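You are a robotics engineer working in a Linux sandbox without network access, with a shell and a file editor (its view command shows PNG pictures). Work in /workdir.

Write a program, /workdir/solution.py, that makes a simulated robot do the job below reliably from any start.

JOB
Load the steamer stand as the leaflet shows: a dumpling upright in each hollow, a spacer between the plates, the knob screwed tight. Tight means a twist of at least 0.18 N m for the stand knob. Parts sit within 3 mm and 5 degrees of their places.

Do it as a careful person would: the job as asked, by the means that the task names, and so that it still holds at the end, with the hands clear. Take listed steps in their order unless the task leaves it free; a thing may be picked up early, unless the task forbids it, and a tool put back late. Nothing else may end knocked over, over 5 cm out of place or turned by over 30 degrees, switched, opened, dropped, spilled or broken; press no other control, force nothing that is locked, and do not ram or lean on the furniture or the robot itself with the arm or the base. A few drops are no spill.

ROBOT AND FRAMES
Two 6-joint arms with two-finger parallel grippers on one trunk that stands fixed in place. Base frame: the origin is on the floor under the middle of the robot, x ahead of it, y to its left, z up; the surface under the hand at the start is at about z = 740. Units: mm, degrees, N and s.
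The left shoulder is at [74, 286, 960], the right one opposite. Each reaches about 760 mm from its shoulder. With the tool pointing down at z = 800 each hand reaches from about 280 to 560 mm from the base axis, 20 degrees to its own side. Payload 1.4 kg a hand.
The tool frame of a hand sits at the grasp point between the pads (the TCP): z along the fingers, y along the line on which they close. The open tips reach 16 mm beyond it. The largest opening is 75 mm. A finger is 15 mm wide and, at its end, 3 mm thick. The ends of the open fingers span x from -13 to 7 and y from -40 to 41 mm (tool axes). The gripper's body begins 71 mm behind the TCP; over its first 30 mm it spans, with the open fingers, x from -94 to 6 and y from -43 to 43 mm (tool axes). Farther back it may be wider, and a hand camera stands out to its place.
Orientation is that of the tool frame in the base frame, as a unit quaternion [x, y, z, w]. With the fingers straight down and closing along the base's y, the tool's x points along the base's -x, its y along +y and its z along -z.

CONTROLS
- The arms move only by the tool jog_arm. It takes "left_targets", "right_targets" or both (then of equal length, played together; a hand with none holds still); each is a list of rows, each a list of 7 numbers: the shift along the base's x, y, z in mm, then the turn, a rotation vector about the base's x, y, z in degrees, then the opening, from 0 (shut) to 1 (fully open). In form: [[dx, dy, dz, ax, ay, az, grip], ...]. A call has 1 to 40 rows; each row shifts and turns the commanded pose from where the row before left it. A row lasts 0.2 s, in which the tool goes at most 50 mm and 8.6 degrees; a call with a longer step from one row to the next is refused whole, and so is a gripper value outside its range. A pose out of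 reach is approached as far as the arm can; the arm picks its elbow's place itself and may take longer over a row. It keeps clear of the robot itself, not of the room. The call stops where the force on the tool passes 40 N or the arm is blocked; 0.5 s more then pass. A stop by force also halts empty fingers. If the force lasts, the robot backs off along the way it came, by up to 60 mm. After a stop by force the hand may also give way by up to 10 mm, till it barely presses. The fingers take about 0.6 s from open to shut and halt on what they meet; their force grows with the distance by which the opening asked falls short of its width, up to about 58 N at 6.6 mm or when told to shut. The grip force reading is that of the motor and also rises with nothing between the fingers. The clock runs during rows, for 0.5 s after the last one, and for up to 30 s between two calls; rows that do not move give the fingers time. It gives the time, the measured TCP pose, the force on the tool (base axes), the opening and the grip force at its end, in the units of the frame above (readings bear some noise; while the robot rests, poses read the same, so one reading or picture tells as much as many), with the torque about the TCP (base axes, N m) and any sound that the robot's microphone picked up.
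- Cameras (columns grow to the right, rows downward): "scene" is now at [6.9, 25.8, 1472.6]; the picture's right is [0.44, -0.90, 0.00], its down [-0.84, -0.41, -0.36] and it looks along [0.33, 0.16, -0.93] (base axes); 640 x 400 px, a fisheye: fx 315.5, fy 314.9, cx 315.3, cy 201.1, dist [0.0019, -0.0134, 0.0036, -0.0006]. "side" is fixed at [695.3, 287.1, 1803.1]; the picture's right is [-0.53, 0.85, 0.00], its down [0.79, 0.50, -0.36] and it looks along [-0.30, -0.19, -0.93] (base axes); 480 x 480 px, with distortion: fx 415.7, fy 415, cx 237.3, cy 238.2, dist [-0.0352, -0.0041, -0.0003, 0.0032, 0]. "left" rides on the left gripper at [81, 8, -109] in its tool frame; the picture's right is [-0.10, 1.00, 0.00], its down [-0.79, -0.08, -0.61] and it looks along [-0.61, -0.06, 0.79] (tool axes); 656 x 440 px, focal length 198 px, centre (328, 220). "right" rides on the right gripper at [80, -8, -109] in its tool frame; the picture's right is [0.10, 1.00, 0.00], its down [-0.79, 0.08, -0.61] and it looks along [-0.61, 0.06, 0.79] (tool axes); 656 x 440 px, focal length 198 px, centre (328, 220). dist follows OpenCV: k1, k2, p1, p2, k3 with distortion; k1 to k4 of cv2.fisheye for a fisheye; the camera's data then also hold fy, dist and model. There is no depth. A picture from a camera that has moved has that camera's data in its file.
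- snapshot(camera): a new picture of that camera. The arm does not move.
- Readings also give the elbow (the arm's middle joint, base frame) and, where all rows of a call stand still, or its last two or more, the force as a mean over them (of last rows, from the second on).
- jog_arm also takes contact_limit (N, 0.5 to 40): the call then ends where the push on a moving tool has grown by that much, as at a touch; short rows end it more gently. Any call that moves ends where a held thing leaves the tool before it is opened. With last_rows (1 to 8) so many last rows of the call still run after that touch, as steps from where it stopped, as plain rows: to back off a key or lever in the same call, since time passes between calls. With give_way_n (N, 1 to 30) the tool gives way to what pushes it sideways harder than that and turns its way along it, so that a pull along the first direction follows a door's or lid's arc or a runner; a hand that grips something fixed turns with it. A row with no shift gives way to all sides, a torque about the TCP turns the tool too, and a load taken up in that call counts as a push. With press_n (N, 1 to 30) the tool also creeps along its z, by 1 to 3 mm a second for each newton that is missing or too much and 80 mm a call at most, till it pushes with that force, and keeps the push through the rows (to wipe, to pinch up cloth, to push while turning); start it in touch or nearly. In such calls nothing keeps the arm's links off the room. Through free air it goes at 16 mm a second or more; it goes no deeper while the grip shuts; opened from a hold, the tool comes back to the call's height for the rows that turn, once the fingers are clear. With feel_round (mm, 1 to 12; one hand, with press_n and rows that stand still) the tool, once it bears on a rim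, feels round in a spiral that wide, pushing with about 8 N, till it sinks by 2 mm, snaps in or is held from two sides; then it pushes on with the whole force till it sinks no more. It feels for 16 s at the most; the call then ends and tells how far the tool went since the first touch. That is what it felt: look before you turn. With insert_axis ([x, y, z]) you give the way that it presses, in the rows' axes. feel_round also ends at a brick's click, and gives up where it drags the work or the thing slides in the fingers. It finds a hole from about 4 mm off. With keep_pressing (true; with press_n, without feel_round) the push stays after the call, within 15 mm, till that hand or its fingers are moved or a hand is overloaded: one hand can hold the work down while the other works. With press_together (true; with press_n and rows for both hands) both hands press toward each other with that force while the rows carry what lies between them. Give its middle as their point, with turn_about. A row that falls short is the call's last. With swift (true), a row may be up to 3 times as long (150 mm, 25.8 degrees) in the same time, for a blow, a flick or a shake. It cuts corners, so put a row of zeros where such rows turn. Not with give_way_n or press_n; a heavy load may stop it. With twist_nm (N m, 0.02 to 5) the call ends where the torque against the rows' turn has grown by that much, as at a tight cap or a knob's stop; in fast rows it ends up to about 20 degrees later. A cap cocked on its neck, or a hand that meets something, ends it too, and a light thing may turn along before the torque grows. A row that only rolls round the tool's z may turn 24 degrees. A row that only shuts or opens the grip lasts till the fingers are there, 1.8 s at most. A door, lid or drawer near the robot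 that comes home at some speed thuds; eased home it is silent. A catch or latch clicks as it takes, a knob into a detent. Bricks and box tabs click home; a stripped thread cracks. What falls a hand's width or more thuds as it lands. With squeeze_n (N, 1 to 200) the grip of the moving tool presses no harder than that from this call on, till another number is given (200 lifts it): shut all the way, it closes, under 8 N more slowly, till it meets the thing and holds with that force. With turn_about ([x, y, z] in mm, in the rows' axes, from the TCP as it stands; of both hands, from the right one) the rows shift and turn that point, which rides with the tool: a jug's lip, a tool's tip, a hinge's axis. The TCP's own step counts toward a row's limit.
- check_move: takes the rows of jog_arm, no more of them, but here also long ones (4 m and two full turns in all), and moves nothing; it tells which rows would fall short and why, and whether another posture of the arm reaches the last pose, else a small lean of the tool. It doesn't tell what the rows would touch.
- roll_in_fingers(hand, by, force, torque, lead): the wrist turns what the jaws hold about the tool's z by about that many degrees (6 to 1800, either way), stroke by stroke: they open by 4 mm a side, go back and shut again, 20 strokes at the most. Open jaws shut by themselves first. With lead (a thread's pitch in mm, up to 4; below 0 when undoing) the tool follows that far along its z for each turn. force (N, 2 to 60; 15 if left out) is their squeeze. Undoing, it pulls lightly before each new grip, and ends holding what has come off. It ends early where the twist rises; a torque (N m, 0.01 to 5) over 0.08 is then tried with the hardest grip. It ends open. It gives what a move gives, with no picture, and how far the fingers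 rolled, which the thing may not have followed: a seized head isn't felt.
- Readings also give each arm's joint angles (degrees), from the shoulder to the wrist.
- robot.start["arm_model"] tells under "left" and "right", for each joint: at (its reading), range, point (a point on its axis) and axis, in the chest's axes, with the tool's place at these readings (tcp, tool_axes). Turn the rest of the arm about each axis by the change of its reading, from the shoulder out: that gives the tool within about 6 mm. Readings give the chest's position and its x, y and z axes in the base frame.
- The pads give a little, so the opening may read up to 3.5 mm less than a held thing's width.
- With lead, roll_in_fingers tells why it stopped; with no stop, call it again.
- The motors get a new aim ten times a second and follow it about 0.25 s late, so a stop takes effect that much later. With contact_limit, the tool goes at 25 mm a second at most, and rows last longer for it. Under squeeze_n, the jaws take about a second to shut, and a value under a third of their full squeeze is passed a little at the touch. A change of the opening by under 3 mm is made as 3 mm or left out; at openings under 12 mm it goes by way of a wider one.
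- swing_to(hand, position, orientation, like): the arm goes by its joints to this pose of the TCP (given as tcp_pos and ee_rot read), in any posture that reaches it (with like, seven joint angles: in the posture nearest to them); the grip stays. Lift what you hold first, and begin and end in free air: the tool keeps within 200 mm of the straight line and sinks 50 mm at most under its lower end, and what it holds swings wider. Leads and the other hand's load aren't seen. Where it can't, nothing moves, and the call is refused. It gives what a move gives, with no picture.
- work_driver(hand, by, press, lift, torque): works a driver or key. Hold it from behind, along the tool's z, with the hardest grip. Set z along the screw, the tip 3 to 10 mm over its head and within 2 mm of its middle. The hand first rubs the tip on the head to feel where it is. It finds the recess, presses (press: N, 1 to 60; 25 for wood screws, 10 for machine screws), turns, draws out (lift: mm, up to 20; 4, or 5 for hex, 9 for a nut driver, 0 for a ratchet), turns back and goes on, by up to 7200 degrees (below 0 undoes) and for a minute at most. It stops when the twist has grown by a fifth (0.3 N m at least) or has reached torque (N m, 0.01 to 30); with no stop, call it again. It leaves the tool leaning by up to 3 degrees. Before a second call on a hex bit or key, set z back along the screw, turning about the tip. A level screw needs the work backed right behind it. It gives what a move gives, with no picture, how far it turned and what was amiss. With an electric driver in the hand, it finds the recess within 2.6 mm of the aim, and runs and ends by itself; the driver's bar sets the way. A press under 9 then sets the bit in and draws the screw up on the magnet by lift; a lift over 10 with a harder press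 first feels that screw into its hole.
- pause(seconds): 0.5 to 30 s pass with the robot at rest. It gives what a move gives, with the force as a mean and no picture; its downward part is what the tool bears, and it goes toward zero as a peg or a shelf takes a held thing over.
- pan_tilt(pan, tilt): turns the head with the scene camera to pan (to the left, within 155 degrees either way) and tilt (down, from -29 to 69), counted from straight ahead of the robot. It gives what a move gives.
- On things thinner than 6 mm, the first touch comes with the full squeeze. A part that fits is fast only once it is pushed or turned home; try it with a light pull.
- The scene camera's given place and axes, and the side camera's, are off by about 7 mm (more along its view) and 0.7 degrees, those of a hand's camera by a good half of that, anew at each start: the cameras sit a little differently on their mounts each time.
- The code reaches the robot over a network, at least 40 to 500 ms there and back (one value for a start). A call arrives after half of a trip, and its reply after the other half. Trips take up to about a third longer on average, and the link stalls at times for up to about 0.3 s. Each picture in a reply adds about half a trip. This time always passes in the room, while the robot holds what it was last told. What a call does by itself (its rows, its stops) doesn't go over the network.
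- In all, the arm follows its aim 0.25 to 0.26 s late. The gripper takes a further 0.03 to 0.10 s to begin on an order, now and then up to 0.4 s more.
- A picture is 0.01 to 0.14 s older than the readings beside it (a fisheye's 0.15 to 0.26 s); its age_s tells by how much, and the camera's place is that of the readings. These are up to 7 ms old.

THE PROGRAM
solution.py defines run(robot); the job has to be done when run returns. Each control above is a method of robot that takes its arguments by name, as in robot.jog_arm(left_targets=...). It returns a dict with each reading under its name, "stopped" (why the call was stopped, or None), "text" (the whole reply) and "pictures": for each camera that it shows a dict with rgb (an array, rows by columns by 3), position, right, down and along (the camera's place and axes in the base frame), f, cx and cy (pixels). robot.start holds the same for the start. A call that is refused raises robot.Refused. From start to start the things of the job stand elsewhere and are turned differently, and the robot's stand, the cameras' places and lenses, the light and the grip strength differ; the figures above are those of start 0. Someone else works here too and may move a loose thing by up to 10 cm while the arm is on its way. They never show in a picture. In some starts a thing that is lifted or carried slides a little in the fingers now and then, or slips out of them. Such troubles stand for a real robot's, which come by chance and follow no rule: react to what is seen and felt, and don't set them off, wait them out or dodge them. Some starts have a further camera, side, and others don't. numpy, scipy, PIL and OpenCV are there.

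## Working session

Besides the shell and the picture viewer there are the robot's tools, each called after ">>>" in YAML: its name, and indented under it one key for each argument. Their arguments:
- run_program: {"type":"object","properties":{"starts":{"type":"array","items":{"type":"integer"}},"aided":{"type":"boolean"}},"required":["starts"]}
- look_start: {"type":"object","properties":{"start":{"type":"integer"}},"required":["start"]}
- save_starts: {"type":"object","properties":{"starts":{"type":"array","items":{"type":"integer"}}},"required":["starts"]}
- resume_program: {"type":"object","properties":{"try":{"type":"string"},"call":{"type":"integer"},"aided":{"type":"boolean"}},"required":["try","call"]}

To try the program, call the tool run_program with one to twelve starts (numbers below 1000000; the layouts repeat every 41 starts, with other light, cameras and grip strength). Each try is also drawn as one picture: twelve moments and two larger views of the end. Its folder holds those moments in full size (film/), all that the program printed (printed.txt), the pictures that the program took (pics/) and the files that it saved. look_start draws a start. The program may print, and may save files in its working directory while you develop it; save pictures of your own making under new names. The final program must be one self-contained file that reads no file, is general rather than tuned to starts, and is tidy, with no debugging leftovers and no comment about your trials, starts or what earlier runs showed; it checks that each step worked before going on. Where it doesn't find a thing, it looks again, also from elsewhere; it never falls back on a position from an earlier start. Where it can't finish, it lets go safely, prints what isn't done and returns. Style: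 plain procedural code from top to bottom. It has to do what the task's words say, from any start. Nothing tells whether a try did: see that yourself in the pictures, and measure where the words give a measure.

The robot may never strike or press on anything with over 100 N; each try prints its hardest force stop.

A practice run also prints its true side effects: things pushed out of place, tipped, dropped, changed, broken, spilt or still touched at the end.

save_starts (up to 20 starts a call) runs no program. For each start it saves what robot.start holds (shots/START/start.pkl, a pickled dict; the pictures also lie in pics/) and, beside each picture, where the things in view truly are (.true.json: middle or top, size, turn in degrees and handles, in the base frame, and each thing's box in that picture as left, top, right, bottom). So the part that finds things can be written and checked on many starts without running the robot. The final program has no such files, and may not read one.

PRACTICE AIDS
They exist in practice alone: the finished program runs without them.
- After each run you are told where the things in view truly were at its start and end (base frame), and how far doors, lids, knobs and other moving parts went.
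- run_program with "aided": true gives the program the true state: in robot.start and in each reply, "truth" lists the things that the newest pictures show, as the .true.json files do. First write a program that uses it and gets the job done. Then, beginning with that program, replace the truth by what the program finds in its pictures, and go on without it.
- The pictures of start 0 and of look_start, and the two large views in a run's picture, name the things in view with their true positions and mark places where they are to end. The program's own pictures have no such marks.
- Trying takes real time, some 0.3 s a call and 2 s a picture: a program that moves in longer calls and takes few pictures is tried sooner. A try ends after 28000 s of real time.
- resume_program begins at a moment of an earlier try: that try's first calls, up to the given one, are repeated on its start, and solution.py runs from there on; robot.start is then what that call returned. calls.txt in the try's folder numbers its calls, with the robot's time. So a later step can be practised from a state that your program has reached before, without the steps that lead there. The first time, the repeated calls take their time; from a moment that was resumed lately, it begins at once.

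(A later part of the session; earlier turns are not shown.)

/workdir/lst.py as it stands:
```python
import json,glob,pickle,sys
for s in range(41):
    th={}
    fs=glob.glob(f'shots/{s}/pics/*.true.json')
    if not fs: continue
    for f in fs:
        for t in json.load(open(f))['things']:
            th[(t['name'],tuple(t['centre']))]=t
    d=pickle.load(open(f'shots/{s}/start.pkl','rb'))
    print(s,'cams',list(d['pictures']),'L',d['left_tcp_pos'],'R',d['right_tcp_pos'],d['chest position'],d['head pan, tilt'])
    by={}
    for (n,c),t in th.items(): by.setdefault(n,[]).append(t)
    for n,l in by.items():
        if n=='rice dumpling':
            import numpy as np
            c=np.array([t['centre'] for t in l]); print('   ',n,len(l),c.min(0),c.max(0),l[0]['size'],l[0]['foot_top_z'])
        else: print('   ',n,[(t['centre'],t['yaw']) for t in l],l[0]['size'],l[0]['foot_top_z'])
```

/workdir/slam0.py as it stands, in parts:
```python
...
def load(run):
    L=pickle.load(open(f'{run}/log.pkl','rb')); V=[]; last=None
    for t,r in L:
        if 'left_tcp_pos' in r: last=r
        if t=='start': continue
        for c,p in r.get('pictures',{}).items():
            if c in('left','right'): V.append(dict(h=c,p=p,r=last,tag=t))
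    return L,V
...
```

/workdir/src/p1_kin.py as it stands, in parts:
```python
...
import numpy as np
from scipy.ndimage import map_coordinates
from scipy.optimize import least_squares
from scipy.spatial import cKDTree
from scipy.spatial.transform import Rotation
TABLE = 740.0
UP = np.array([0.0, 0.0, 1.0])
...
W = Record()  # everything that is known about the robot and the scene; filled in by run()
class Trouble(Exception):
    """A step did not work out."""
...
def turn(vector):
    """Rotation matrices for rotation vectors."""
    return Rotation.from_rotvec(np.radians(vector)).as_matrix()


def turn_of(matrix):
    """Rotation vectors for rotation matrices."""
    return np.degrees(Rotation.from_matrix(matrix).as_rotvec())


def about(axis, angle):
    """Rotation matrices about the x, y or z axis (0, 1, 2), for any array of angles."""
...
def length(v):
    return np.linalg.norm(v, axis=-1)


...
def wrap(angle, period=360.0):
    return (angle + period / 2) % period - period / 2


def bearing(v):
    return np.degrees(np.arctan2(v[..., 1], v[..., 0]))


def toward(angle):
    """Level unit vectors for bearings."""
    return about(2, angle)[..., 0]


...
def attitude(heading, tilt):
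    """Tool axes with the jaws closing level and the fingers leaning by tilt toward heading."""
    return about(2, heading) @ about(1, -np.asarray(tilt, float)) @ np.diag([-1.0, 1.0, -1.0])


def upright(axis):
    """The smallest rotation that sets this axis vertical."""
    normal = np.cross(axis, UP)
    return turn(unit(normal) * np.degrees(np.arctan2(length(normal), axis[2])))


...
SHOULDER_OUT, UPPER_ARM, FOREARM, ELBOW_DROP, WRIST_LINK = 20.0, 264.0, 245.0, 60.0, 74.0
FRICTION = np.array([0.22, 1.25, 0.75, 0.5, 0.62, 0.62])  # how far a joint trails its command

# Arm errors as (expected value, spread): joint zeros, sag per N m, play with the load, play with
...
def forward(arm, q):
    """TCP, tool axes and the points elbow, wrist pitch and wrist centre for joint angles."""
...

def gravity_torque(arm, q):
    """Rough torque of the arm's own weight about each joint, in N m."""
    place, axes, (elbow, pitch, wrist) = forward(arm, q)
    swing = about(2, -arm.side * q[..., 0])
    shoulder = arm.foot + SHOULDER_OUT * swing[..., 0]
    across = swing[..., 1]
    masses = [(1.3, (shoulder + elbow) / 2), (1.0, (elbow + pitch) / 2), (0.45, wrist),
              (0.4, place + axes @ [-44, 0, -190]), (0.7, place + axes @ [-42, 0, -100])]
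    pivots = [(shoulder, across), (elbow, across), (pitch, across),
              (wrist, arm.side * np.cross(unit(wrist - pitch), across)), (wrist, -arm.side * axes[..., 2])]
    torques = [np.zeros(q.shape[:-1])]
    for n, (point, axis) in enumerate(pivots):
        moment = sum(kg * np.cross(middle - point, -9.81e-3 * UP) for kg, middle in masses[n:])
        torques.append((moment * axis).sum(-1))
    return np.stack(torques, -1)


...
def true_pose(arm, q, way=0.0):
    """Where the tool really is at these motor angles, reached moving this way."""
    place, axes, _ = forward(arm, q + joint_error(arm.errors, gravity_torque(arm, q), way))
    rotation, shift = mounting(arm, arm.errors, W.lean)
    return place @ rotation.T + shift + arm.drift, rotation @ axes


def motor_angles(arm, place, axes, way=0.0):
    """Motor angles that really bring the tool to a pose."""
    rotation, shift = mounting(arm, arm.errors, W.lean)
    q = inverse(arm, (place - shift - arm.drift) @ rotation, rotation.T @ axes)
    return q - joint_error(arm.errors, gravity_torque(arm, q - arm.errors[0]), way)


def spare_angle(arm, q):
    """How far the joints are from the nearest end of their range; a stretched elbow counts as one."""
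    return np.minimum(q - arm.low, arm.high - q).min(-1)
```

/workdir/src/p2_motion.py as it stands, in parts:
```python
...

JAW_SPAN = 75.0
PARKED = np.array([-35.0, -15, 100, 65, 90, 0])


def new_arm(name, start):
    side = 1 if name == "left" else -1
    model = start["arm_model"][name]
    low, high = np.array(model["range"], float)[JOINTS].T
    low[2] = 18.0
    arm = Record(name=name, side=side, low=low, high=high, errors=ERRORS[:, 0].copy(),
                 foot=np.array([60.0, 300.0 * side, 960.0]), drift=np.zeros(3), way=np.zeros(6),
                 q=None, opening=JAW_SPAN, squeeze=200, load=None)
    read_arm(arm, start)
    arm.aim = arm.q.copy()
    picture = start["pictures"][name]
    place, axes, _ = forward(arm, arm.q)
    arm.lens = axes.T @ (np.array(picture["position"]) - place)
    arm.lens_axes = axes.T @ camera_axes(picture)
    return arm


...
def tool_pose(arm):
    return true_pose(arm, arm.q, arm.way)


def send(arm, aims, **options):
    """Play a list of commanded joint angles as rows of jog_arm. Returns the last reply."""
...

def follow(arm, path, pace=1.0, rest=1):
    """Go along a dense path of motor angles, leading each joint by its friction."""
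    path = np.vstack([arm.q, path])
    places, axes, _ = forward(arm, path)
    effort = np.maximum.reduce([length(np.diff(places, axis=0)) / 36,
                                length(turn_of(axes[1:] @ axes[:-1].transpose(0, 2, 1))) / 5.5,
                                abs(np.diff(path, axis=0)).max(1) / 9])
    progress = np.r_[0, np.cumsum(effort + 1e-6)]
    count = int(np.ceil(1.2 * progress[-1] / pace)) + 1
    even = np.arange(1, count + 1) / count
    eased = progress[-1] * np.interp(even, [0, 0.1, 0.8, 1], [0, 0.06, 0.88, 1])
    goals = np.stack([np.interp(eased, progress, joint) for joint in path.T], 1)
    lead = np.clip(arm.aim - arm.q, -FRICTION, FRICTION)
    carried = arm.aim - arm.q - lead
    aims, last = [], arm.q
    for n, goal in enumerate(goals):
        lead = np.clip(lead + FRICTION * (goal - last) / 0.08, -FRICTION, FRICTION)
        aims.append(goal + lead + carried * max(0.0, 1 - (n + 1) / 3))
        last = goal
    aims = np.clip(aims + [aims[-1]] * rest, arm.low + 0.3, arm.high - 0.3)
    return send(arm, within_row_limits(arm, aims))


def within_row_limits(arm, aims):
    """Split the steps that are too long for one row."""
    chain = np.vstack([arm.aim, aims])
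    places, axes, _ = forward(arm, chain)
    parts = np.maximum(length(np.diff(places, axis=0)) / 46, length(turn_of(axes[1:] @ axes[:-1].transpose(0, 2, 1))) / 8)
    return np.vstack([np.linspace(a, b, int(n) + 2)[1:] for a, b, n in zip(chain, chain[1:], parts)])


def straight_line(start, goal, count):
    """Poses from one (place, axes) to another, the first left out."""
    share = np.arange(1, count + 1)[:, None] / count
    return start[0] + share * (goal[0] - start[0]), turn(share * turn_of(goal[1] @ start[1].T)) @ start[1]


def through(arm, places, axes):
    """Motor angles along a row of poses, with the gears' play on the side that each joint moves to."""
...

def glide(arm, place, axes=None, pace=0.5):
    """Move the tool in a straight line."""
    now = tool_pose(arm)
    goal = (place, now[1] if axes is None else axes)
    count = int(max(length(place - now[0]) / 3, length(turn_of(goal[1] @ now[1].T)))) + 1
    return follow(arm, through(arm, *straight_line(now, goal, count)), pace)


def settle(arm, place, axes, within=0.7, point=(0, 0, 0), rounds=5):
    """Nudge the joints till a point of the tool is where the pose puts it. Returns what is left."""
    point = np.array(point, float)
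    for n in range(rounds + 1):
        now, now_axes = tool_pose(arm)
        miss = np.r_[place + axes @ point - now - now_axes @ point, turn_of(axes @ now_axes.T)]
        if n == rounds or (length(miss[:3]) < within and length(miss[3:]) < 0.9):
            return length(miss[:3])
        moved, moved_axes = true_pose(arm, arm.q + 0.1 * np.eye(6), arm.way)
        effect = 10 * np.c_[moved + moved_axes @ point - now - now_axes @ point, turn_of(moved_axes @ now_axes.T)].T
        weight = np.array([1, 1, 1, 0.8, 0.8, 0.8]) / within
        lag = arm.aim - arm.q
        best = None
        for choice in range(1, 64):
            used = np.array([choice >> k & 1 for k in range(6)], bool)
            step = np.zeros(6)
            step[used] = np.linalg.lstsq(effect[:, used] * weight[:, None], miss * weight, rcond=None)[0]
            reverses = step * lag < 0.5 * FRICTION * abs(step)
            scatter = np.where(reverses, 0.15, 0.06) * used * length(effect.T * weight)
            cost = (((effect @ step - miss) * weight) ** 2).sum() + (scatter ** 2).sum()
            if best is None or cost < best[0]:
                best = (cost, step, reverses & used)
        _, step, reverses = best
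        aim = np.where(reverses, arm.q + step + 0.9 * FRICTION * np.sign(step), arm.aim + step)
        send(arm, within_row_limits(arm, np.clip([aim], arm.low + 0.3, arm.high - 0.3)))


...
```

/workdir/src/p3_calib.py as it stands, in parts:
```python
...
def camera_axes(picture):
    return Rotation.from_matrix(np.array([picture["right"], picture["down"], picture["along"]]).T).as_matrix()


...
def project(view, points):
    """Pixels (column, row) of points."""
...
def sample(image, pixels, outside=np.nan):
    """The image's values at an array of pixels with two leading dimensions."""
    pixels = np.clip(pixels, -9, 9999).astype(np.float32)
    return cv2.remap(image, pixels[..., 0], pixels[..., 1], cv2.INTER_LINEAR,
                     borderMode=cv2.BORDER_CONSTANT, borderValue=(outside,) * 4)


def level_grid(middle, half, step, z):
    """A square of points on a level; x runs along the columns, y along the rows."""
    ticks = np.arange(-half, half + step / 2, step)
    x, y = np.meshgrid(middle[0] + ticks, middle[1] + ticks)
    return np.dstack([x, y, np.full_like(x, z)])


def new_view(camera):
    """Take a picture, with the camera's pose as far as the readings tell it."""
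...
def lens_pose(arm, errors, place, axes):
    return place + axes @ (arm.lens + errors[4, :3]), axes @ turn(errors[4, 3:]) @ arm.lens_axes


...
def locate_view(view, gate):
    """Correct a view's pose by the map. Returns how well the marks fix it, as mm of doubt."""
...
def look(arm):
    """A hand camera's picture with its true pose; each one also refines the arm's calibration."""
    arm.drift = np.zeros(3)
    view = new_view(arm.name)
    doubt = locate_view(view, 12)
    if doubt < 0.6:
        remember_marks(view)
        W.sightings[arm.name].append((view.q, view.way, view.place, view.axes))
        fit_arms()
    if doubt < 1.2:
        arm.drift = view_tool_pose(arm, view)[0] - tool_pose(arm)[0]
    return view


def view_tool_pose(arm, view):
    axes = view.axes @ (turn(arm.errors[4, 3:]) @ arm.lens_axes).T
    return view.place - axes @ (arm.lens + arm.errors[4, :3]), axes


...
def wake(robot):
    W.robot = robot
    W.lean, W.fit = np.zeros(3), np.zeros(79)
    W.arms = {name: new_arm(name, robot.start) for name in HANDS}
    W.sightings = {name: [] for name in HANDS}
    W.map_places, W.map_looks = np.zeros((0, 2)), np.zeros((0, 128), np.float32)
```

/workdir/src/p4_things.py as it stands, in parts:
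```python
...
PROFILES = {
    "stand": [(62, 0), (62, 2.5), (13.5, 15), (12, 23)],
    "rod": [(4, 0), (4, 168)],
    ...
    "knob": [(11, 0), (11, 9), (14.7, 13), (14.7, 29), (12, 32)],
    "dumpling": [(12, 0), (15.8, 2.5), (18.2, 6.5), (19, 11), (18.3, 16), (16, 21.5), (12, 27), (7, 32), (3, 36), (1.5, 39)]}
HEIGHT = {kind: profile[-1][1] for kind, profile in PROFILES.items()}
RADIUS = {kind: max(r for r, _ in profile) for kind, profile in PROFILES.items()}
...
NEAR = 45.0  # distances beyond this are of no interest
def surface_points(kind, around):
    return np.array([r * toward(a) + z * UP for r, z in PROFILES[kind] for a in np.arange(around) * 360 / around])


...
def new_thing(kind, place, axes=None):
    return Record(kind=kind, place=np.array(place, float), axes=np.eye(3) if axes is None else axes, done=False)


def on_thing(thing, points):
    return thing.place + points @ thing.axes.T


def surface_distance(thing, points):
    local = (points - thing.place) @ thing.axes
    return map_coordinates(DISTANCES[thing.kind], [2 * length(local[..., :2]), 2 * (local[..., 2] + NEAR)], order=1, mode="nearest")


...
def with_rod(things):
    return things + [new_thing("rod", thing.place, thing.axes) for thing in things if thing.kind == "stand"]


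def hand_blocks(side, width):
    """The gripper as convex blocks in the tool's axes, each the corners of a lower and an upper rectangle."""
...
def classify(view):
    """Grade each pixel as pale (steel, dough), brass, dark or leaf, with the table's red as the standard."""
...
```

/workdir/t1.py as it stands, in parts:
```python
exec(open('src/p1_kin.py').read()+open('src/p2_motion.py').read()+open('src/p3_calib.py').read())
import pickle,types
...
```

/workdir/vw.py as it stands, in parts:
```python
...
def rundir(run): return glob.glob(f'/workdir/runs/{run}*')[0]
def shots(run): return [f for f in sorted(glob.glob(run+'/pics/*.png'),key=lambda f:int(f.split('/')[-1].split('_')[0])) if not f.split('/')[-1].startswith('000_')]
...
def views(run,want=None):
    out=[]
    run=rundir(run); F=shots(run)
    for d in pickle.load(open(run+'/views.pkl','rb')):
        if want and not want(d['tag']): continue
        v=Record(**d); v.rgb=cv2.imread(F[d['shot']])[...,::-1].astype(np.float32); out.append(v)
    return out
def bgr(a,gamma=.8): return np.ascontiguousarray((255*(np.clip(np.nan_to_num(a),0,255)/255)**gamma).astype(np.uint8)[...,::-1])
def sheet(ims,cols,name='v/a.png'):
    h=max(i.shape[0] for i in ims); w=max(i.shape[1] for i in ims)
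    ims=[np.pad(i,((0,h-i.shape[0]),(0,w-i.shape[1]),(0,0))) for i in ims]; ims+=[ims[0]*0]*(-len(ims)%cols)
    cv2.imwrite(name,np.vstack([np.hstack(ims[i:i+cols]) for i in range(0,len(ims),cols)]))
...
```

View /workdir/v/a.png

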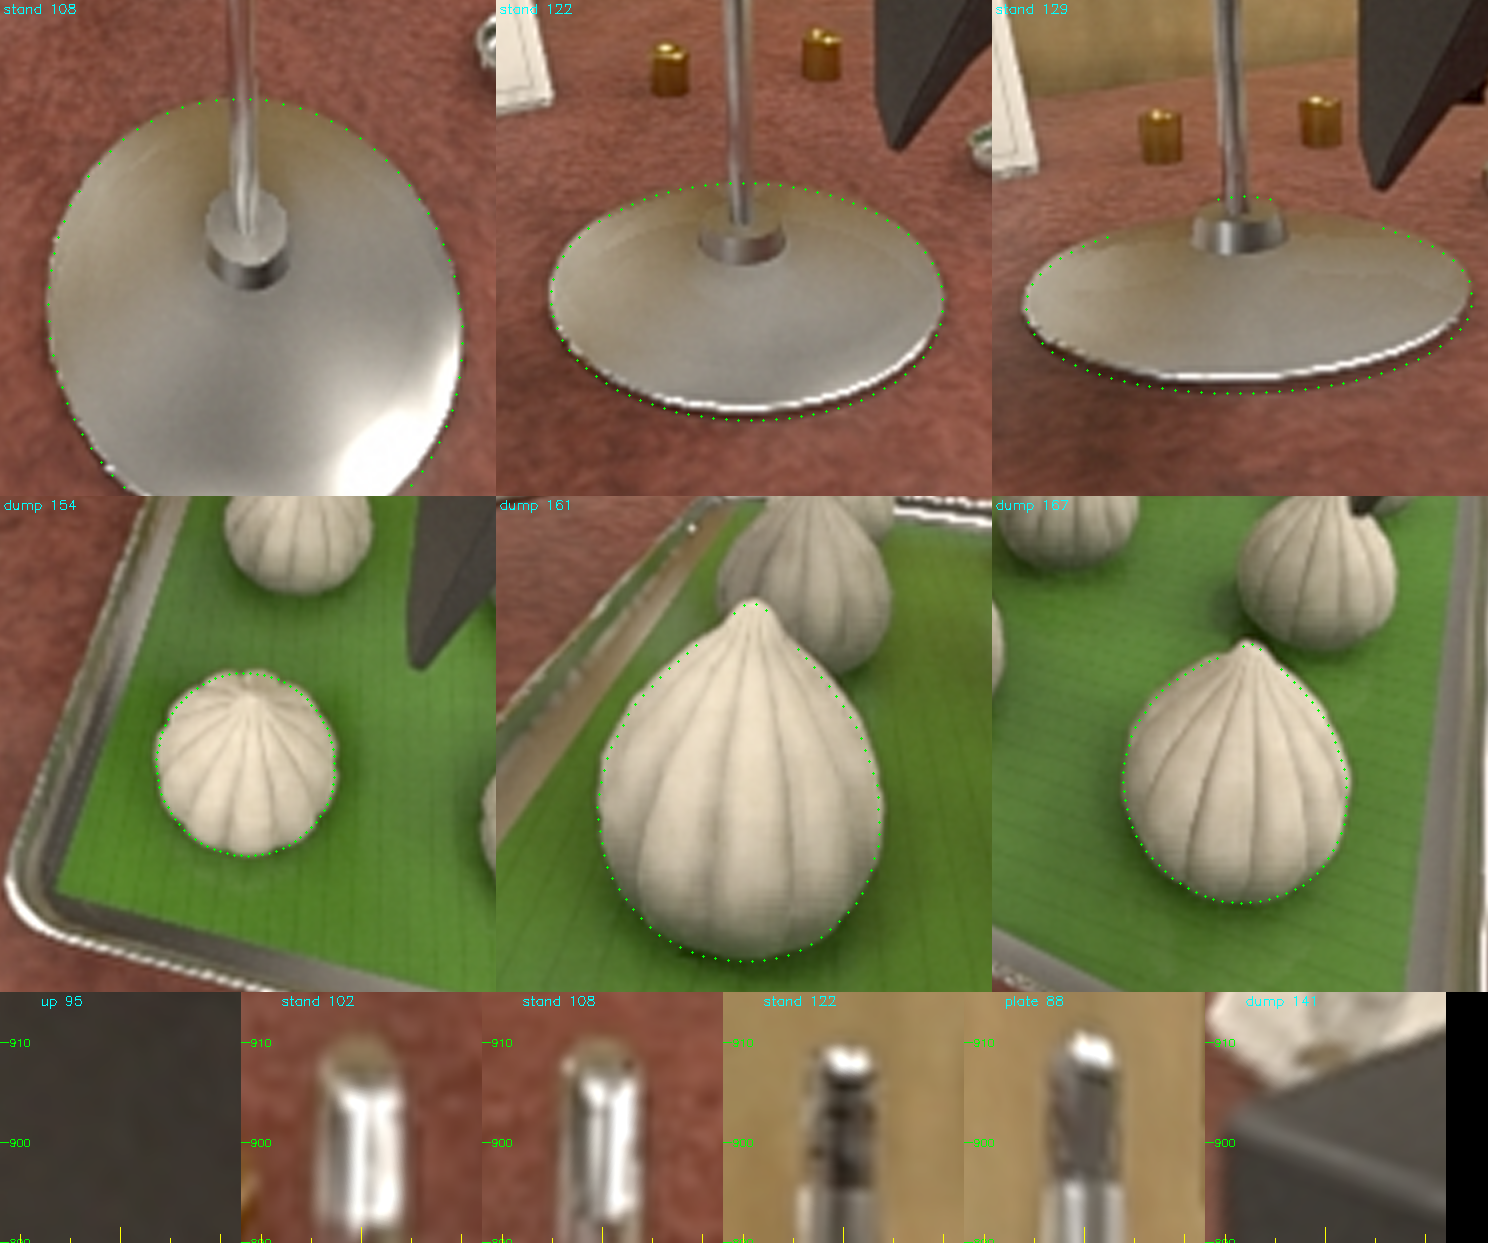

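```bash
cd /workdir && python3 - <<'E'
import re
s=open('src/p4_things.py').read()
s=s.replace('"stand": [(62, 0), (62, 2.5), (13.5, 15), (12, 23)]','"stand": [(62, 2.6), (13.5, 15), (12, 23)]')
s=s.replace("(19, 11), (18.3, 16), (16, 21.5), (12, 27), (7, 32), (3, 36)","(19.2, 11.5), (18.8, 16), (16.8, 21.5), (12.8, 27), (7.5, 32), (3.2, 36)")
s+='''

# ---------------------------------------------------------------- the layout, from the head camera

PLAN = level_grid((450, 100), 900, 4.0, TABLE)  # the cells of the maps of the table


def plan_value(cells, points):
    index = np.clip(np.rint((points[..., :2] - PLAN[0, 0, :2]) / 4).astype(int), 0, len(PLAN) - 1)
    return cells[index[..., 1], index[..., 0]]


def distance_from(cells):
    return 4 * cv2.distanceTransform(np.uint8(~cells), cv2.DIST_L2, 5) - 2


def largest_patch(cells):
    _, labels, stats, _ = cv2.connectedComponentsWithStats(np.uint8(cells))
    return labels == 1 + np.argmax(stats[1:, cv2.CC_STAT_AREA]) if len(stats) > 1 else cells


def filled(polygon):
    corners = np.rint((polygon.reshape(-1, 2) - PLAN[0, 0, :2]) / 4).astype(np.int32)
    return cv2.fillConvexPoly(np.zeros(PLAN.shape[:2], np.uint8), corners, 1) > 0


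def head_view(pan=10, tilt=55):
    W.robot.pan_tilt(pan=pan, tilt=tilt)
    W.robot.pause(seconds=0.5)
    view = new_view("scene")
    locate_view(view, 60)
    classify(view)
    return view


def map_fixtures(view):
    """Map the table's extent, the tray and whatever else stands in the way."""
    pixels = project(view, PLAN)
    bare, leaf, pale = (sample(view.grades[name].astype(np.float32), pixels, 0) > 0.5 for name in ("table", "leaf", "plate"))
    table = filled(cv2.convexHull(np.float32(PLAN[largest_patch(cv2.erode(np.uint8(bare), np.ones((3, 3))))][:, :2])))
    leaf = largest_patch(sample(view.grades["leaf"].astype(np.float32), project(view, PLAN + 4 * UP), 0) * table > 0.5)
    if leaf.sum() < 1000:
        raise Trouble("the tray is not in sight")
    middle, size, angle = cv2.minAreaRect(np.float32(PLAN[leaf][:, :2]))
    W.tray = cv2.boxPoints((middle, size, angle))
    tray = filled(cv2.boxPoints((middle, np.add(size, 30), angle)))
    unknown = cv2.morphologyEx(np.uint8(table & pale & ~tray), cv2.MORPH_CLOSE, np.ones((5, 5))) > 0
    leaflet = largest_patch(unknown)
    leaflet = filled(cv2.convexHull(np.float32(PLAN[leaflet][:, :2]))) if leaflet.sum() > 2200 else leaflet & False
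    trunk = (PLAN[..., 0] < 125) & (abs(PLAN[..., 1]) < 370)
    W.walls = [(distance_from(tray & ~filled(W.tray)), TABLE + 13), (distance_from(leaflet), TABLE + 240), (distance_from(trunk), 2000)]
    W.room_on_table, W.room_on_leaf = distance_from(~table | tray | leaflet), distance_from(~filled(W.tray))
    W.room_above_table = distance_from(tray | leaflet)
'''
open('src/p4_things.py','w').write(s)

s=open('src/p1_kin.py').read()
s=s.replace("FRICTION = np.array([0.22, 1.25, 0.75, 0.5, 0.62, 0.62])  # how far a joint trails its command\n",
'''
# How far each joint trails its command, as (expected value, spread): by friction, by friction per
# N m, by a steady offset, per N m of the arm's weight and per N m of a held weight.
TRAILING = np.array([
    [0.3, 0.2, 0.3, 0.45, 0.58, 0.58], [0.08, 0.1, 0.1, 0.12, 0.1, 0.1],
    [0, 0.115, 0.09, 0.4, 0, 0], [0, 0.02, 0.02, 0.15, 0.2, 0],
    [0, 0, 0, 0, 0, 0], [0.08, 0.3, 0.3, 0.15, 0.1, 0.1],
    [0, 0, 0, 0, 0, 0], [0, 0.04, 0.05, 0.3, 0.3, 0],
    [0, -0.7, -0.7, -3, -5, -5], [0, 0.3, 0.3, 2, 2, 2]]).reshape(5, 2, 6)
''')
s=s.replace('''def gravity_torque(arm, q):
    """Rough torque of the arm's own weight about each joint, in N m."""''','''def gravity_torque(arm, q, held=None):
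    """Rough torque about each joint, in N m, of the arm's own weight or else of so many kg held."""''')
s=s.replace('''    pivots = [(shoulder''','''    if held is not None:
        masses = [(0, place)] * 4 + [(held, place)]
    pivots = [(shoulder''')
open('src/p1_kin.py','w').write(s)

s=open('src/p2_motion.py').read()
s=s.replace("PARKED = np.array([-35.0,","PARKED = np.array([-60.0,")
s=s.replace("q=None, opening=JAW_SPAN, squeeze=200, load=None)","""q=None, opening=JAW_SPAN, squeeze=200, load=None, trailing=TRAILING[:, 0].T.copy(),
                 trailing_doubt=TRAILING[:, 1].T[:, :, None] ** 2 * np.eye(5))""")
a=s.index("def follow"); b=s.index("def within_row_limits")
s=s[:a]+'''def trailing_terms(arm, q, way):
    own, held = gravity_torque(arm, q), gravity_torque(arm, q, WEIGHT[arm.load.kind] if arm.load else 0)
    return np.stack([way + 0 * own, way * abs(own + held), 1 + 0 * own, own, held], -1)


def trailing(arm, q, way):
    """How far the command has to lead the joints while they move this way (-1 to 1)."""
    return (trailing_terms(arm, q, way) * arm.trailing).sum(-1)


def learn_trailing(arm, way):
    """Refine the model of the joints that have just moved (way is 0 for the others)."""
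    terms = trailing_terms(arm, arm.q, way)
    for n in np.flatnonzero(way):
        gain = arm.trailing_doubt[n] @ terms[n]
        spread = gain @ terms[n] + 0.04
        surprise = arm.aim[n] - arm.q[n] - terms[n] @ arm.trailing[n]
        arm.trailing[n] += gain / spread * np.clip(surprise, -2 * spread ** 0.5, 2 * spread ** 0.5)
        arm.trailing_doubt[n] -= np.outer(gain, gain) / spread
        arm.trailing_doubt[n, 2, 2] += 0.0005


def follow(arm, path, pace=1.0, free=True):
    """Go along a dense path of motor angles, leading each joint by its friction."""
    path = np.vstack([arm.q, path])
    places, axes, _ = forward(arm, path)
    effort = np.maximum.reduce([length(np.diff(places, axis=0)) / 36,
                                length(turn_of(axes[1:] @ axes[:-1].transpose(0, 2, 1))) / 5.5,
                                abs(np.diff(path, axis=0)).max(1) / 9])
    progress = np.r_[0, np.cumsum(effort / pace + 1e-6)]
    count = int(np.ceil(1.2 * progress[-1])) + 1
    eased = progress[-1] * np.interp(np.arange(1, count + 1) / count, [0, 0.1, 0.8, 1], [0, 0.06, 0.88, 1])
    goals = np.stack([np.interp(eased, progress, joint) for joint in path.T], 1)
    steps = np.diff(np.vstack([arm.q, goals]), axis=0)
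    middle = trailing(arm, arm.q, 0)
    way = np.clip((arm.aim - arm.q - middle) / (trailing(arm, arm.q, 1) - middle), -1, 1)
    ways = []
    for step in steps:
        way = np.clip(way + step / 0.08, -1, 1)
        ways.append(way)
    aims = np.clip(goals + trailing(arm, goals, np.array(ways)), arm.low + 0.3, arm.high - 0.3)
    reply = send(arm, within_row_limits(arm, np.vstack([aims, aims[-1]])))
    if free:
        learn_trailing(arm, way * (way * steps[-3:].sum(0) > 0.7) * (abs(way) == 1))
    return reply


'''+s[b:]
s=s.replace("def glide(arm, place, axes=None, pace=0.5):","def glide(arm, place, axes=None, pace=0.4, free=True):").replace("straight_line(now, goal, count)), pace)","straight_line(now, goal, count)), pace, free)")
s=s.replace('''        lag = arm.aim - arm.q
''','''        middle = trailing(arm, arm.q, 0)
        lag, friction = arm.aim - arm.q - middle, trailing(arm, arm.q, 1) - middle
''')
s=s.replace("0.5 * FRICTION * abs(step)","0.5 * friction * abs(step)").replace("arm.q + step + 0.9 * FRICTION * np.sign(step)","arm.q + step + middle + friction * np.sign(step)")
s=s.replace("JAW_SPAN = 75.0\n",'JAW_SPAN = 75.0\nWEIGHT = {"stand": 0.25, "plate": 0.15, "spacer": 0.06, "knob": 0.02, "dumpling": 0.03}\n')
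open('src/p2_motion.py','w').write(s)

s=open('src/p3_calib.py').read()
s=s.replace('''        arm.drift = view_tool_pose(arm, view)[0] - tool_pose(arm)[0]
    return view''','''        arm.drift = view_tool_pose(arm, view)[0] - tool_pose(arm)[0]
    else:
        view.place, view.axes = lens_pose(arm, arm.errors, *tool_pose(arm))
    view.tool, view.doubt = view_tool_pose(arm, view), doubt
    classify(view)
    return view''')
open('src/p3_calib.py','w').write(s)
E
cat > src/p5_plan.py <<'E'


# ---------------------------------------------------------------- keeping clear

def hand_points(arm, width):
    """Points on the gripper's surface, about a centimetre apart, in the tool's axes."""
    points = []
    for corners in hand_blocks(arm.side, width):
        sizes = [length(corners[1, 1] - corners[1, 0]), length(corners[1, 3] - corners[1, 0]), length(corners[1, 0] - corners[0, 0])]
        shares = np.stack(np.meshgrid(*(np.linspace(0, 1, int(size / 11) + 2) for size in sizes)), -1).reshape(-1, 3)
        u, v, w = shares[(abs(shares - 0.5) == 0.5).any(1)].T[..., None]
        lower, upper = (c[0] + u * (c[1] - c[0]) + v * (c[3] - c[0]) for c in corners)
        points.append(lower + w * (upper - lower))
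    return np.vstack(points)


def gaps_at(points, solids, floor):
    """Distances of points from these solids and the fixtures; the table and the plates count only where floor is set."""
    gaps = np.where(floor, np.minimum(points[..., 2] - TABLE, NEAR), NEAR)
    for distances, top in W.walls:
        low = points[..., 2] < top + NEAR
        gaps[low] = np.minimum(gaps[low], np.maximum(plan_value(distances, points[low]), points[low][:, 2] - top))
    for solid in with_rod(solids):
        half = RADIUS[solid.kind] + NEAR + HEIGHT[solid.kind] * length(solid.axes[:2, 2])
        near = (points[..., 2] < solid.place[2] + HEIGHT[solid.kind] + NEAR) & (floor | (solid.kind != "plate"))
        near[near] = (abs(points[near][:, :2] - solid.place[:2]) < half).all(1)
        gaps[near] = np.minimum(gaps[near], surface_distance(solid, points[near]) - 1)
    return gaps


def clearance(arm, places, axes, width, solids, load=None, close=False):
    """For each pose, the joints' spare angle and the least gap to anything. In close work the fingertips may touch down."""
    q = motor_angles(arm, places, axes)
    spare, gaps = spare_angle(arm, q), np.zeros(len(places))
    good = spare > 0
    if good.any():
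        body = hand_points(arm, width)
        if load:
            body = np.vstack([body, on_thing(load, surface_points(load.kind, 8 + int(RADIUS[load.kind] / 2)))])
        points = places[good, None] + body @ axes[good].transpose(0, 2, 1)
        gaps[good] = gaps_at(points, solids, np.broadcast_to(~(close & (body[:, 2] > -2)), points.shape[:2])).min(1)
        elbow, pitch, wrist = forward(arm, q[good] + arm.errors[0])[2]
        links = np.stack([elbow, (elbow + pitch) / 2, (elbow + 3 * pitch) / 4, pitch, wrist, 1.4 * wrist - 0.4 * pitch], 1)
        room = gaps_at(links[:, 1:] - 25 * UP, solids, np.ones((good.sum(), 5), bool)).min(1)
        gaps[good] = np.minimum(gaps[good], np.where(room < NEAR - 1, room - 20, NEAR))
    return spare, gaps


def obstacles(but=None):
    held = [arm.load.thing for arm in W.arms.values() if arm.load]
    return [thing for thing in W.things if thing is not but and all(thing is not other for other in held)]


# ---------------------------------------------------------------- finding a way

def as_node(arm, place, axes):
    """A pose as bearing and distance from the arm's foot, height, heading counted from that bearing, and tilt."""
    way, heading = bearing(place - arm.foot), bearing(axes[:, 1]) - 90
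    tilt = np.degrees(np.arctan2(axes[:, 2] @ toward(heading), -axes[2, 2]))
    return np.array([way, length((place - arm.foot)[:2]), place[2], wrap(heading - way), tilt])


def node_poses(arm, nodes):
    places = arm.foot * [1, 1, 0] + nodes[:, 1:2] * toward(nodes[:, 0]) + nodes[:, 2:3] * UP
    return places, attitude(nodes[:, 0] + nodes[:, 3], nodes[:, 4])


def find_way(arm, start, goal, margin):
    """A short chain of nodes that keeps a margin (less near its ends), with the gaps along it; or None."""
    scale, solids = np.array([7, 1, 1, 1.8, 2.5]), obstacles()

    def measure(nodes):
        return clearance(arm, *node_poses(arm, nodes), max(arm.opening, arm.width), solids, arm.load)

    ends = np.array([start, goal])
    end_spare, end_gaps = measure(ends)

    def check(nodes):
        spare, gaps = measure(nodes)
        away = length((nodes[:, None] - ends) * scale)
        return (spare > min(2, end_spare.min() - 0.5)) & (gaps > np.minimum(margin, (end_gaps - 3 + 0.2 * away).min(1))), gaps

    low, high = ends.min(0), ends.max(0)
    scattered = W.random.uniform(np.minimum(low - [20, 0, 0, 25, 0], [999, 290, 999, 0, 99]),
                                 np.maximum(high + [20, 0, 0, 25, 0], [-999, 420, 1040, 0, -99]), (110, 5))
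    beside = [end + [way, out, up, 0, 0] for end in ends for up in (25, 70, 130) for way, out in [(0, 0), (0, -60), (0, -130), (9, 0), (-9, 0)]]
    nodes = np.vstack([beside, scattered])
    nodes = np.vstack([ends, nodes[check(nodes)[0]]])
    costs, known = length((nodes[:, None] - nodes) * scale) + 25, {}
    for _ in range(250):
        total, before = dijkstra(costs, indices=0, return_predecessors=True)
        if not np.isfinite(total[1]):
            return None
        chain = [1]
        while chain[0]:
            chain.insert(0, before[chain[0]])
        for a, b in zip(chain, chain[1:]):
            if (a, b) not in known:
                line = np.linspace(nodes[a], nodes[b], int(costs[a, b] / 11))[1:]
                good, gaps = check(line)
                known[a, b] = line, gaps
                if not good.all():
                    costs[a, b] = costs[b, a] = 0
                    break
        else:
            return [np.concatenate(part) for part in zip(*(known[edge] for edge in zip(chain, chain[1:])))]
    return None


def travel(arm, place, axes):
    """Go to a pose round everything, slowly where there is little room."""
    now = tool_pose(arm)
    start, goal = as_node(arm, *now), as_node(arm, place, axes)
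    for margin in (26, 26, 16, 9):
        way = find_way(arm, start, goal, margin)
        if way is not None:
            break
    else:
        raise Trouble(f"no way for the {arm.name} arm to {np.round(place)}")
    nodes, gaps = way
    places, level = node_poses(arm, nodes)
    rolls = turn_of(np.array([now[1], axes]) @ node_poses(arm, np.array([start, goal]))[1].transpose(0, 2, 1))
    share = np.arange(1, len(nodes) + 1)[:, None] / len(nodes)
    pace = np.clip(minimum_filter1d(gaps, 5) / 40, 0.25, 1.0)
    follow(arm, through(arm, places, turn((1 - share) * rolls[0] + share * rolls[1]) @ level), pace)


def park(arm):
    if abs(arm.q - PARKED).max() > 4:
        travel(arm, *true_pose(arm, PARKED))


def make_room_for(arm):
    for other in W.arms.values():
        if other is not arm:
            park(other)


# ---------------------------------------------------------------- choosing a hold

# How each part is held: the fingertips' height above its base, its width there, the squeeze in N,
# and the tilts of the tool that may be used, the best first.
HOLDS = {
    "stand": Record(tips=140, width=8, squeeze=30, tilts=(20, 30, 40, 48)),
    "plate": Record(tips=14.5, width=24, squeeze=40, tilts=(-13, 0, 15, 30, 42)),
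    "spacer": Record(tips=8, width=22, squeeze=20, tilts=(-13, 0, 15, 30, 42, 50, 54)),
    "knob": Record(tips=14, width=29, squeeze=20, tilts=(0, 15, 30, 42, 50, 54)),
    "dumpling": Record(tips=9.5, width=38, squeeze=4, tilts=(0, 12, -12, 24, 35, 45))}
HEADINGS = np.arange(-180, 180, 10.0)
HOVER = 45.0


def ideal_load(kind, tilt):
    """Where a part sits in the tool's axes when it is taken at this tilt."""
    axes = attitude(0, tilt)
    anchor = np.array([2 + 5 * np.clip(tilt / 35, -1, 1), 0, 16])
    rise = -min((np.array([[-3, 0, 16], [7, 0, 16]]) - anchor) @ axes[2])
    return new_thing(kind, anchor - (HOLDS[kind].tips + rise) * axes[2], axes.T)


def pose_for(load, base, heading):
    """The tool's pose that has its load upright on base, for any array of headings."""
    tilt = np.degrees(np.arctan2(-load.axes[0, 2], -load.axes[2, 2]))
    level = attitude(0, tilt)
    axes = about(2, heading) @ upright(level @ load.axes[:, 2]) @ level
    return base - axes @ load.place, axes


def heading_costs(arm, load, base, rise, slack, solids, headings=HEADINGS):
    """How awkward each heading is for going straight down onto base from so high; inf where it won't do."""
    places, axes = pose_for(load, base, headings)
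    spare, gaps = np.full(len(headings), np.inf), np.full(len(headings), np.inf)
    for up in (rise, 0):
        spare = np.minimum(spare, spare_angle(arm, motor_angles(arm, places + up * UP, axes)))
    for up in np.linspace(0, rise, int(rise / 30) + 2):
        good = (spare > 1.5) & (gaps > 3)
        if good.any():
            found = clearance(arm, places[good] + up * UP, axes[good], HOLDS[load.kind].width + slack, solids, close=True)[1]
            gaps[good] = np.minimum(gaps[good], found)
    costs = 25 / np.clip(spare, 1, 25) + 40 / np.clip(gaps, 1, 14) + abs(wrap(headings - bearing(base - arm.foot))) / 90
    return np.where((spare > 1.5) & (gaps > 3), costs, np.inf)
E
sed -i 's/^from scipy.ndimage import map_coordinates/from scipy.ndimage import map_coordinates, minimum_filter1d/; s/^from scipy.spatial import cKDTree/from scipy.sparse.csgraph import dijkstra\nfrom scipy.spatial import cKDTree/' src/p1_kin.py
sed -i 's/^    W.robot = robot$/    W.robot, W.random, W.tray, W.things = robot, np.random.default_rng(0), None, []/' src/p3_calib.py
cat > g2.py <<'E'
import time
from vw import *
V=views('009'); v=V[0]; classify(v); map_fixtures(v)
im=bgr(sample(v.rgb,project(v,PLAN),0))
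im2=im.copy()
for d,t in W.walls: im2[d<=0]=(0,0,255)
im2[(W.room_on_table>0)&(W.room_on_table<6)]=(0,255,255); im2[(W.room_on_leaf>0)&(W.room_on_leaf<6)]=(255,0,255)
S=pickle.load(open('shots/0/start.pkl','rb')); p=S['pictures']['side']
sv=Record(camera='scene',rgb=p['rgb'].astype('f4'),lens={},focal=np.array([p['f'],p['fy']]),centre=np.array([p['cx'],p['cy']])-.5,place=np.array(p['position'],float),axes=camera_axes(p))
im3=bgr(sample(sv.rgb,project(sv,level_grid((50,0),450,2,893)),0),.6)
for x in (0,125): cv2.line(im3,((x+400)//2,0),((x+400)//2,450),(0,255,0))
for y in (-300,300): cv2.circle(im3,(230,(y+450)//2),3,(0,0,255),-1)
sheet([im,im2,im3],3)
E
python3 g2.py
```

```text
(no output)
```

View /workdir/v/a.png

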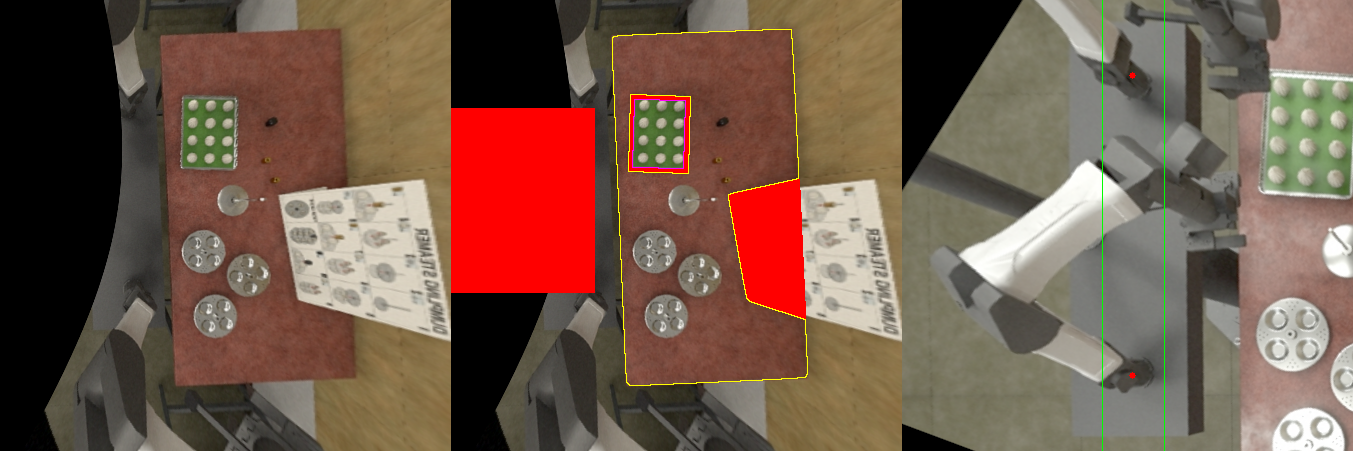

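```bash
cd /workdir && python3 lst.py 2>/dev/null | head -30; cat > g2.py <<'E'
from vw import *
ims=[]
for s,c in ((0,'scene'),(0,'side'),(3,'side')):
    S=pickle.load(open(f'shots/{s}/start.pkl','rb'))
    if c in S['pictures']: ims.append(bgr(S['pictures'][c]['rgb'].astype('f4'),.55))
F=shots(rundir('009'))
ims=ims[:2]+[cv2.rotate(bgr(cv2.imread(F[i])[...,::-1].astype('f4'),.55),cv2.ROTATE_180) for i in (4,13)]
sheet(ims,2)
E
python3 g2.py
```

```text
0 cams ['scene', 'right', 'left', 'side'] L [270.0, 35.6, 960.9] R [319.3, -232.1, 998.5] [-0.1, 0.0, 960.0] [26.0, 68.8]
    steamer stand [([475.0, 20.0, 824.0], 41.0)] [124.0, 124.0, 168.0] [740.0, 908.0]
    steamer plate [([346.0, 215.0, 754.0], -90.0), ([382.0, 470.0, 754.0], -95.0), ([518.0, 315.0, 754.0], -50.0)] [168.0, 168.0, 28.0] [740.0, 768.0]
    rice dumpling 10 [ 315. -356.  764.] [ 455. -144.  764.] [38.0, 36.0, 40.0] [744.0, 783.0]
    brass spacer [([636.0, -52.0, 752.0], -112.0), ([605.0, -131.0, 752.0], -62.0)] [22.0, 22.0, 24.0] [740.0, 764.0]
1 cams ['scene', 'right', 'left', 'side'] L [269.3, 41.6, 960.8] R [288.4, -167.1, 986.9] [0.1, 0.1, 960.1] [1.2, 65.5]
    steamer stand [([531.0, 56.0, 824.0], -94.0)] [124.0, 124.0, 168.0] [740.0, 908.0]
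    steamer plate [([395.0, 244.0, 754.0], -78.0), ([396.0, 465.0, 754.0], -70.0), ([578.0, 367.0, 754.0], -44.0)] [168.0, 168.0, 28.0] [740.0, 768.0]
    rice dumpling 10 [ 365. -300.  764.] [503. -92. 764.] [38.0, 36.0, 40.0] [744.0, 783.0]
    brass spacer [([714.0, 39.0, 752.0], 58.0), ([685.0, -156.0, 752.0], -118.0)] [22.0, 22.0, 24.0] [740.0, 764.0]
2 cams ['scene', 'right', 'left', 'side'] L [270.1, 34.6, 962.1] R [348.5, -296.5, 960.2] [-0.0, 0.0, 960.0] [1.4, 68.8]
    steamer stand [([545.0, 21.0, 824.0], 177.0)] [124.0, 124.0, 168.0] [740.0, 908.0]
    steamer plate [([424.0, 198.0, 754.0], -96.0), ([410.0, 416.0, 754.0], -67.0), ([568.0, 315.0, 754.0], -50.0)] [168.0, 168.0, 28.0] [740.0, 768.0]
    rice dumpling 10 [ 330. -382.  764.] [ 470. -177.  764.] [38.0, 36.0, 40.0] [744.0, 783.0]
    brass spacer [([683.0, -62.0, 752.0], -160.0), ([711.0, -106.0, 752.0], -99.0)] [22.0, 22.0, 24.0] [740.0, 764.0]
3 cams ['scene', 'right', 'left', 'side'] L [302.2, 141.3, 960.1] R [312.9, -114.2, 960.5] [-0.0, 0.0, 960.2] [16.0, 68.8]
    steamer stand [([573.0, 194.0, 824.0], 125.0)] [124.0, 124.0, 168.0] [740.0, 908.0]
    steamer plate [([396.0, 395.0, 754.0], -82.0), ([412.0, 651.0, 754.0], -64.0), ([580.0, 448.0, 754.0], -52.0)] [168.0, 168.0, 28.0] [740.0, 768.0]
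    rice dumpling 10 [ 366. -192.  764.] [513.  15. 764.] [38.0, 36.0, 40.0] [744.0, 783.0]
    brass spacer [([663.0, 62.0, 752.0], -121.0), ([587.0, 32.0, 752.0], -102.0)] [22.0, 22.0, 24.0] [740.0, 764.0]
4 cams ['scene', 'right', 'left', 'side'] L [278.3, 188.9, 1011.8] R [264.1, -65.3, 960.0] [0.1, -0.0, 960.0] [55.5, 68.8]
    steamer stand [([373.0, 244.0, 824.0], -176.0)] [124.0, 124.0, 168.0] [740.0, 908.0]
    steamer plate [([246.0, 415.0, 754.0], -90.0), ([246.0, 615.0, 754.0], -70.0), ([418.0, 515.0, 754.0], -50.0)] [168.0, 168.0, 28.0] [740.0, 768.0]
    rice dumpling 10 [ 199. -146.  764.] [355.  64. 764.] [38.0, 36.0, 40.0] [744.0, 783.0]
    brass spacer [([539.0, 184.0, 752.0], -103.0), ([475.0, 103.0, 752.0], 140.0)] [22.0, 22.0, 24.0] [740.0, 764.0]
5 cams ['scene', 'right', 'left', 'side'] L [330.7, 216.6, 960.0] R [316.1, -101.5, 960.3] [0.0, 0.0, 960.1] [10.9, 68.8]
    steamer stand [([493.0, 194.0, 824.0], -150.0)] [124.0, 124.0, 168.0] [740.0, 908.0]
    steamer plate [([348.0, 396.0, 754.0], -93.0), ([355.0, 610.0, 754.0], -67.0), ([518.0, 515.0, 754.0], -50.0)] [168.0, 168.0, 28.0] [740.0, 768.0]
    rice dumpling 10 [ 305. -158.  764.] [446.  48. 764.] [38.0, 36.0, 40.0] [744.0, 783.0]
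    brass spacer [([629.0, 80.0, 752.0], 24.0), ([556.0, 50.0, 752.0], 97.0)] [22.0, 22.0, 24.0] [740.0, 764.0]
```

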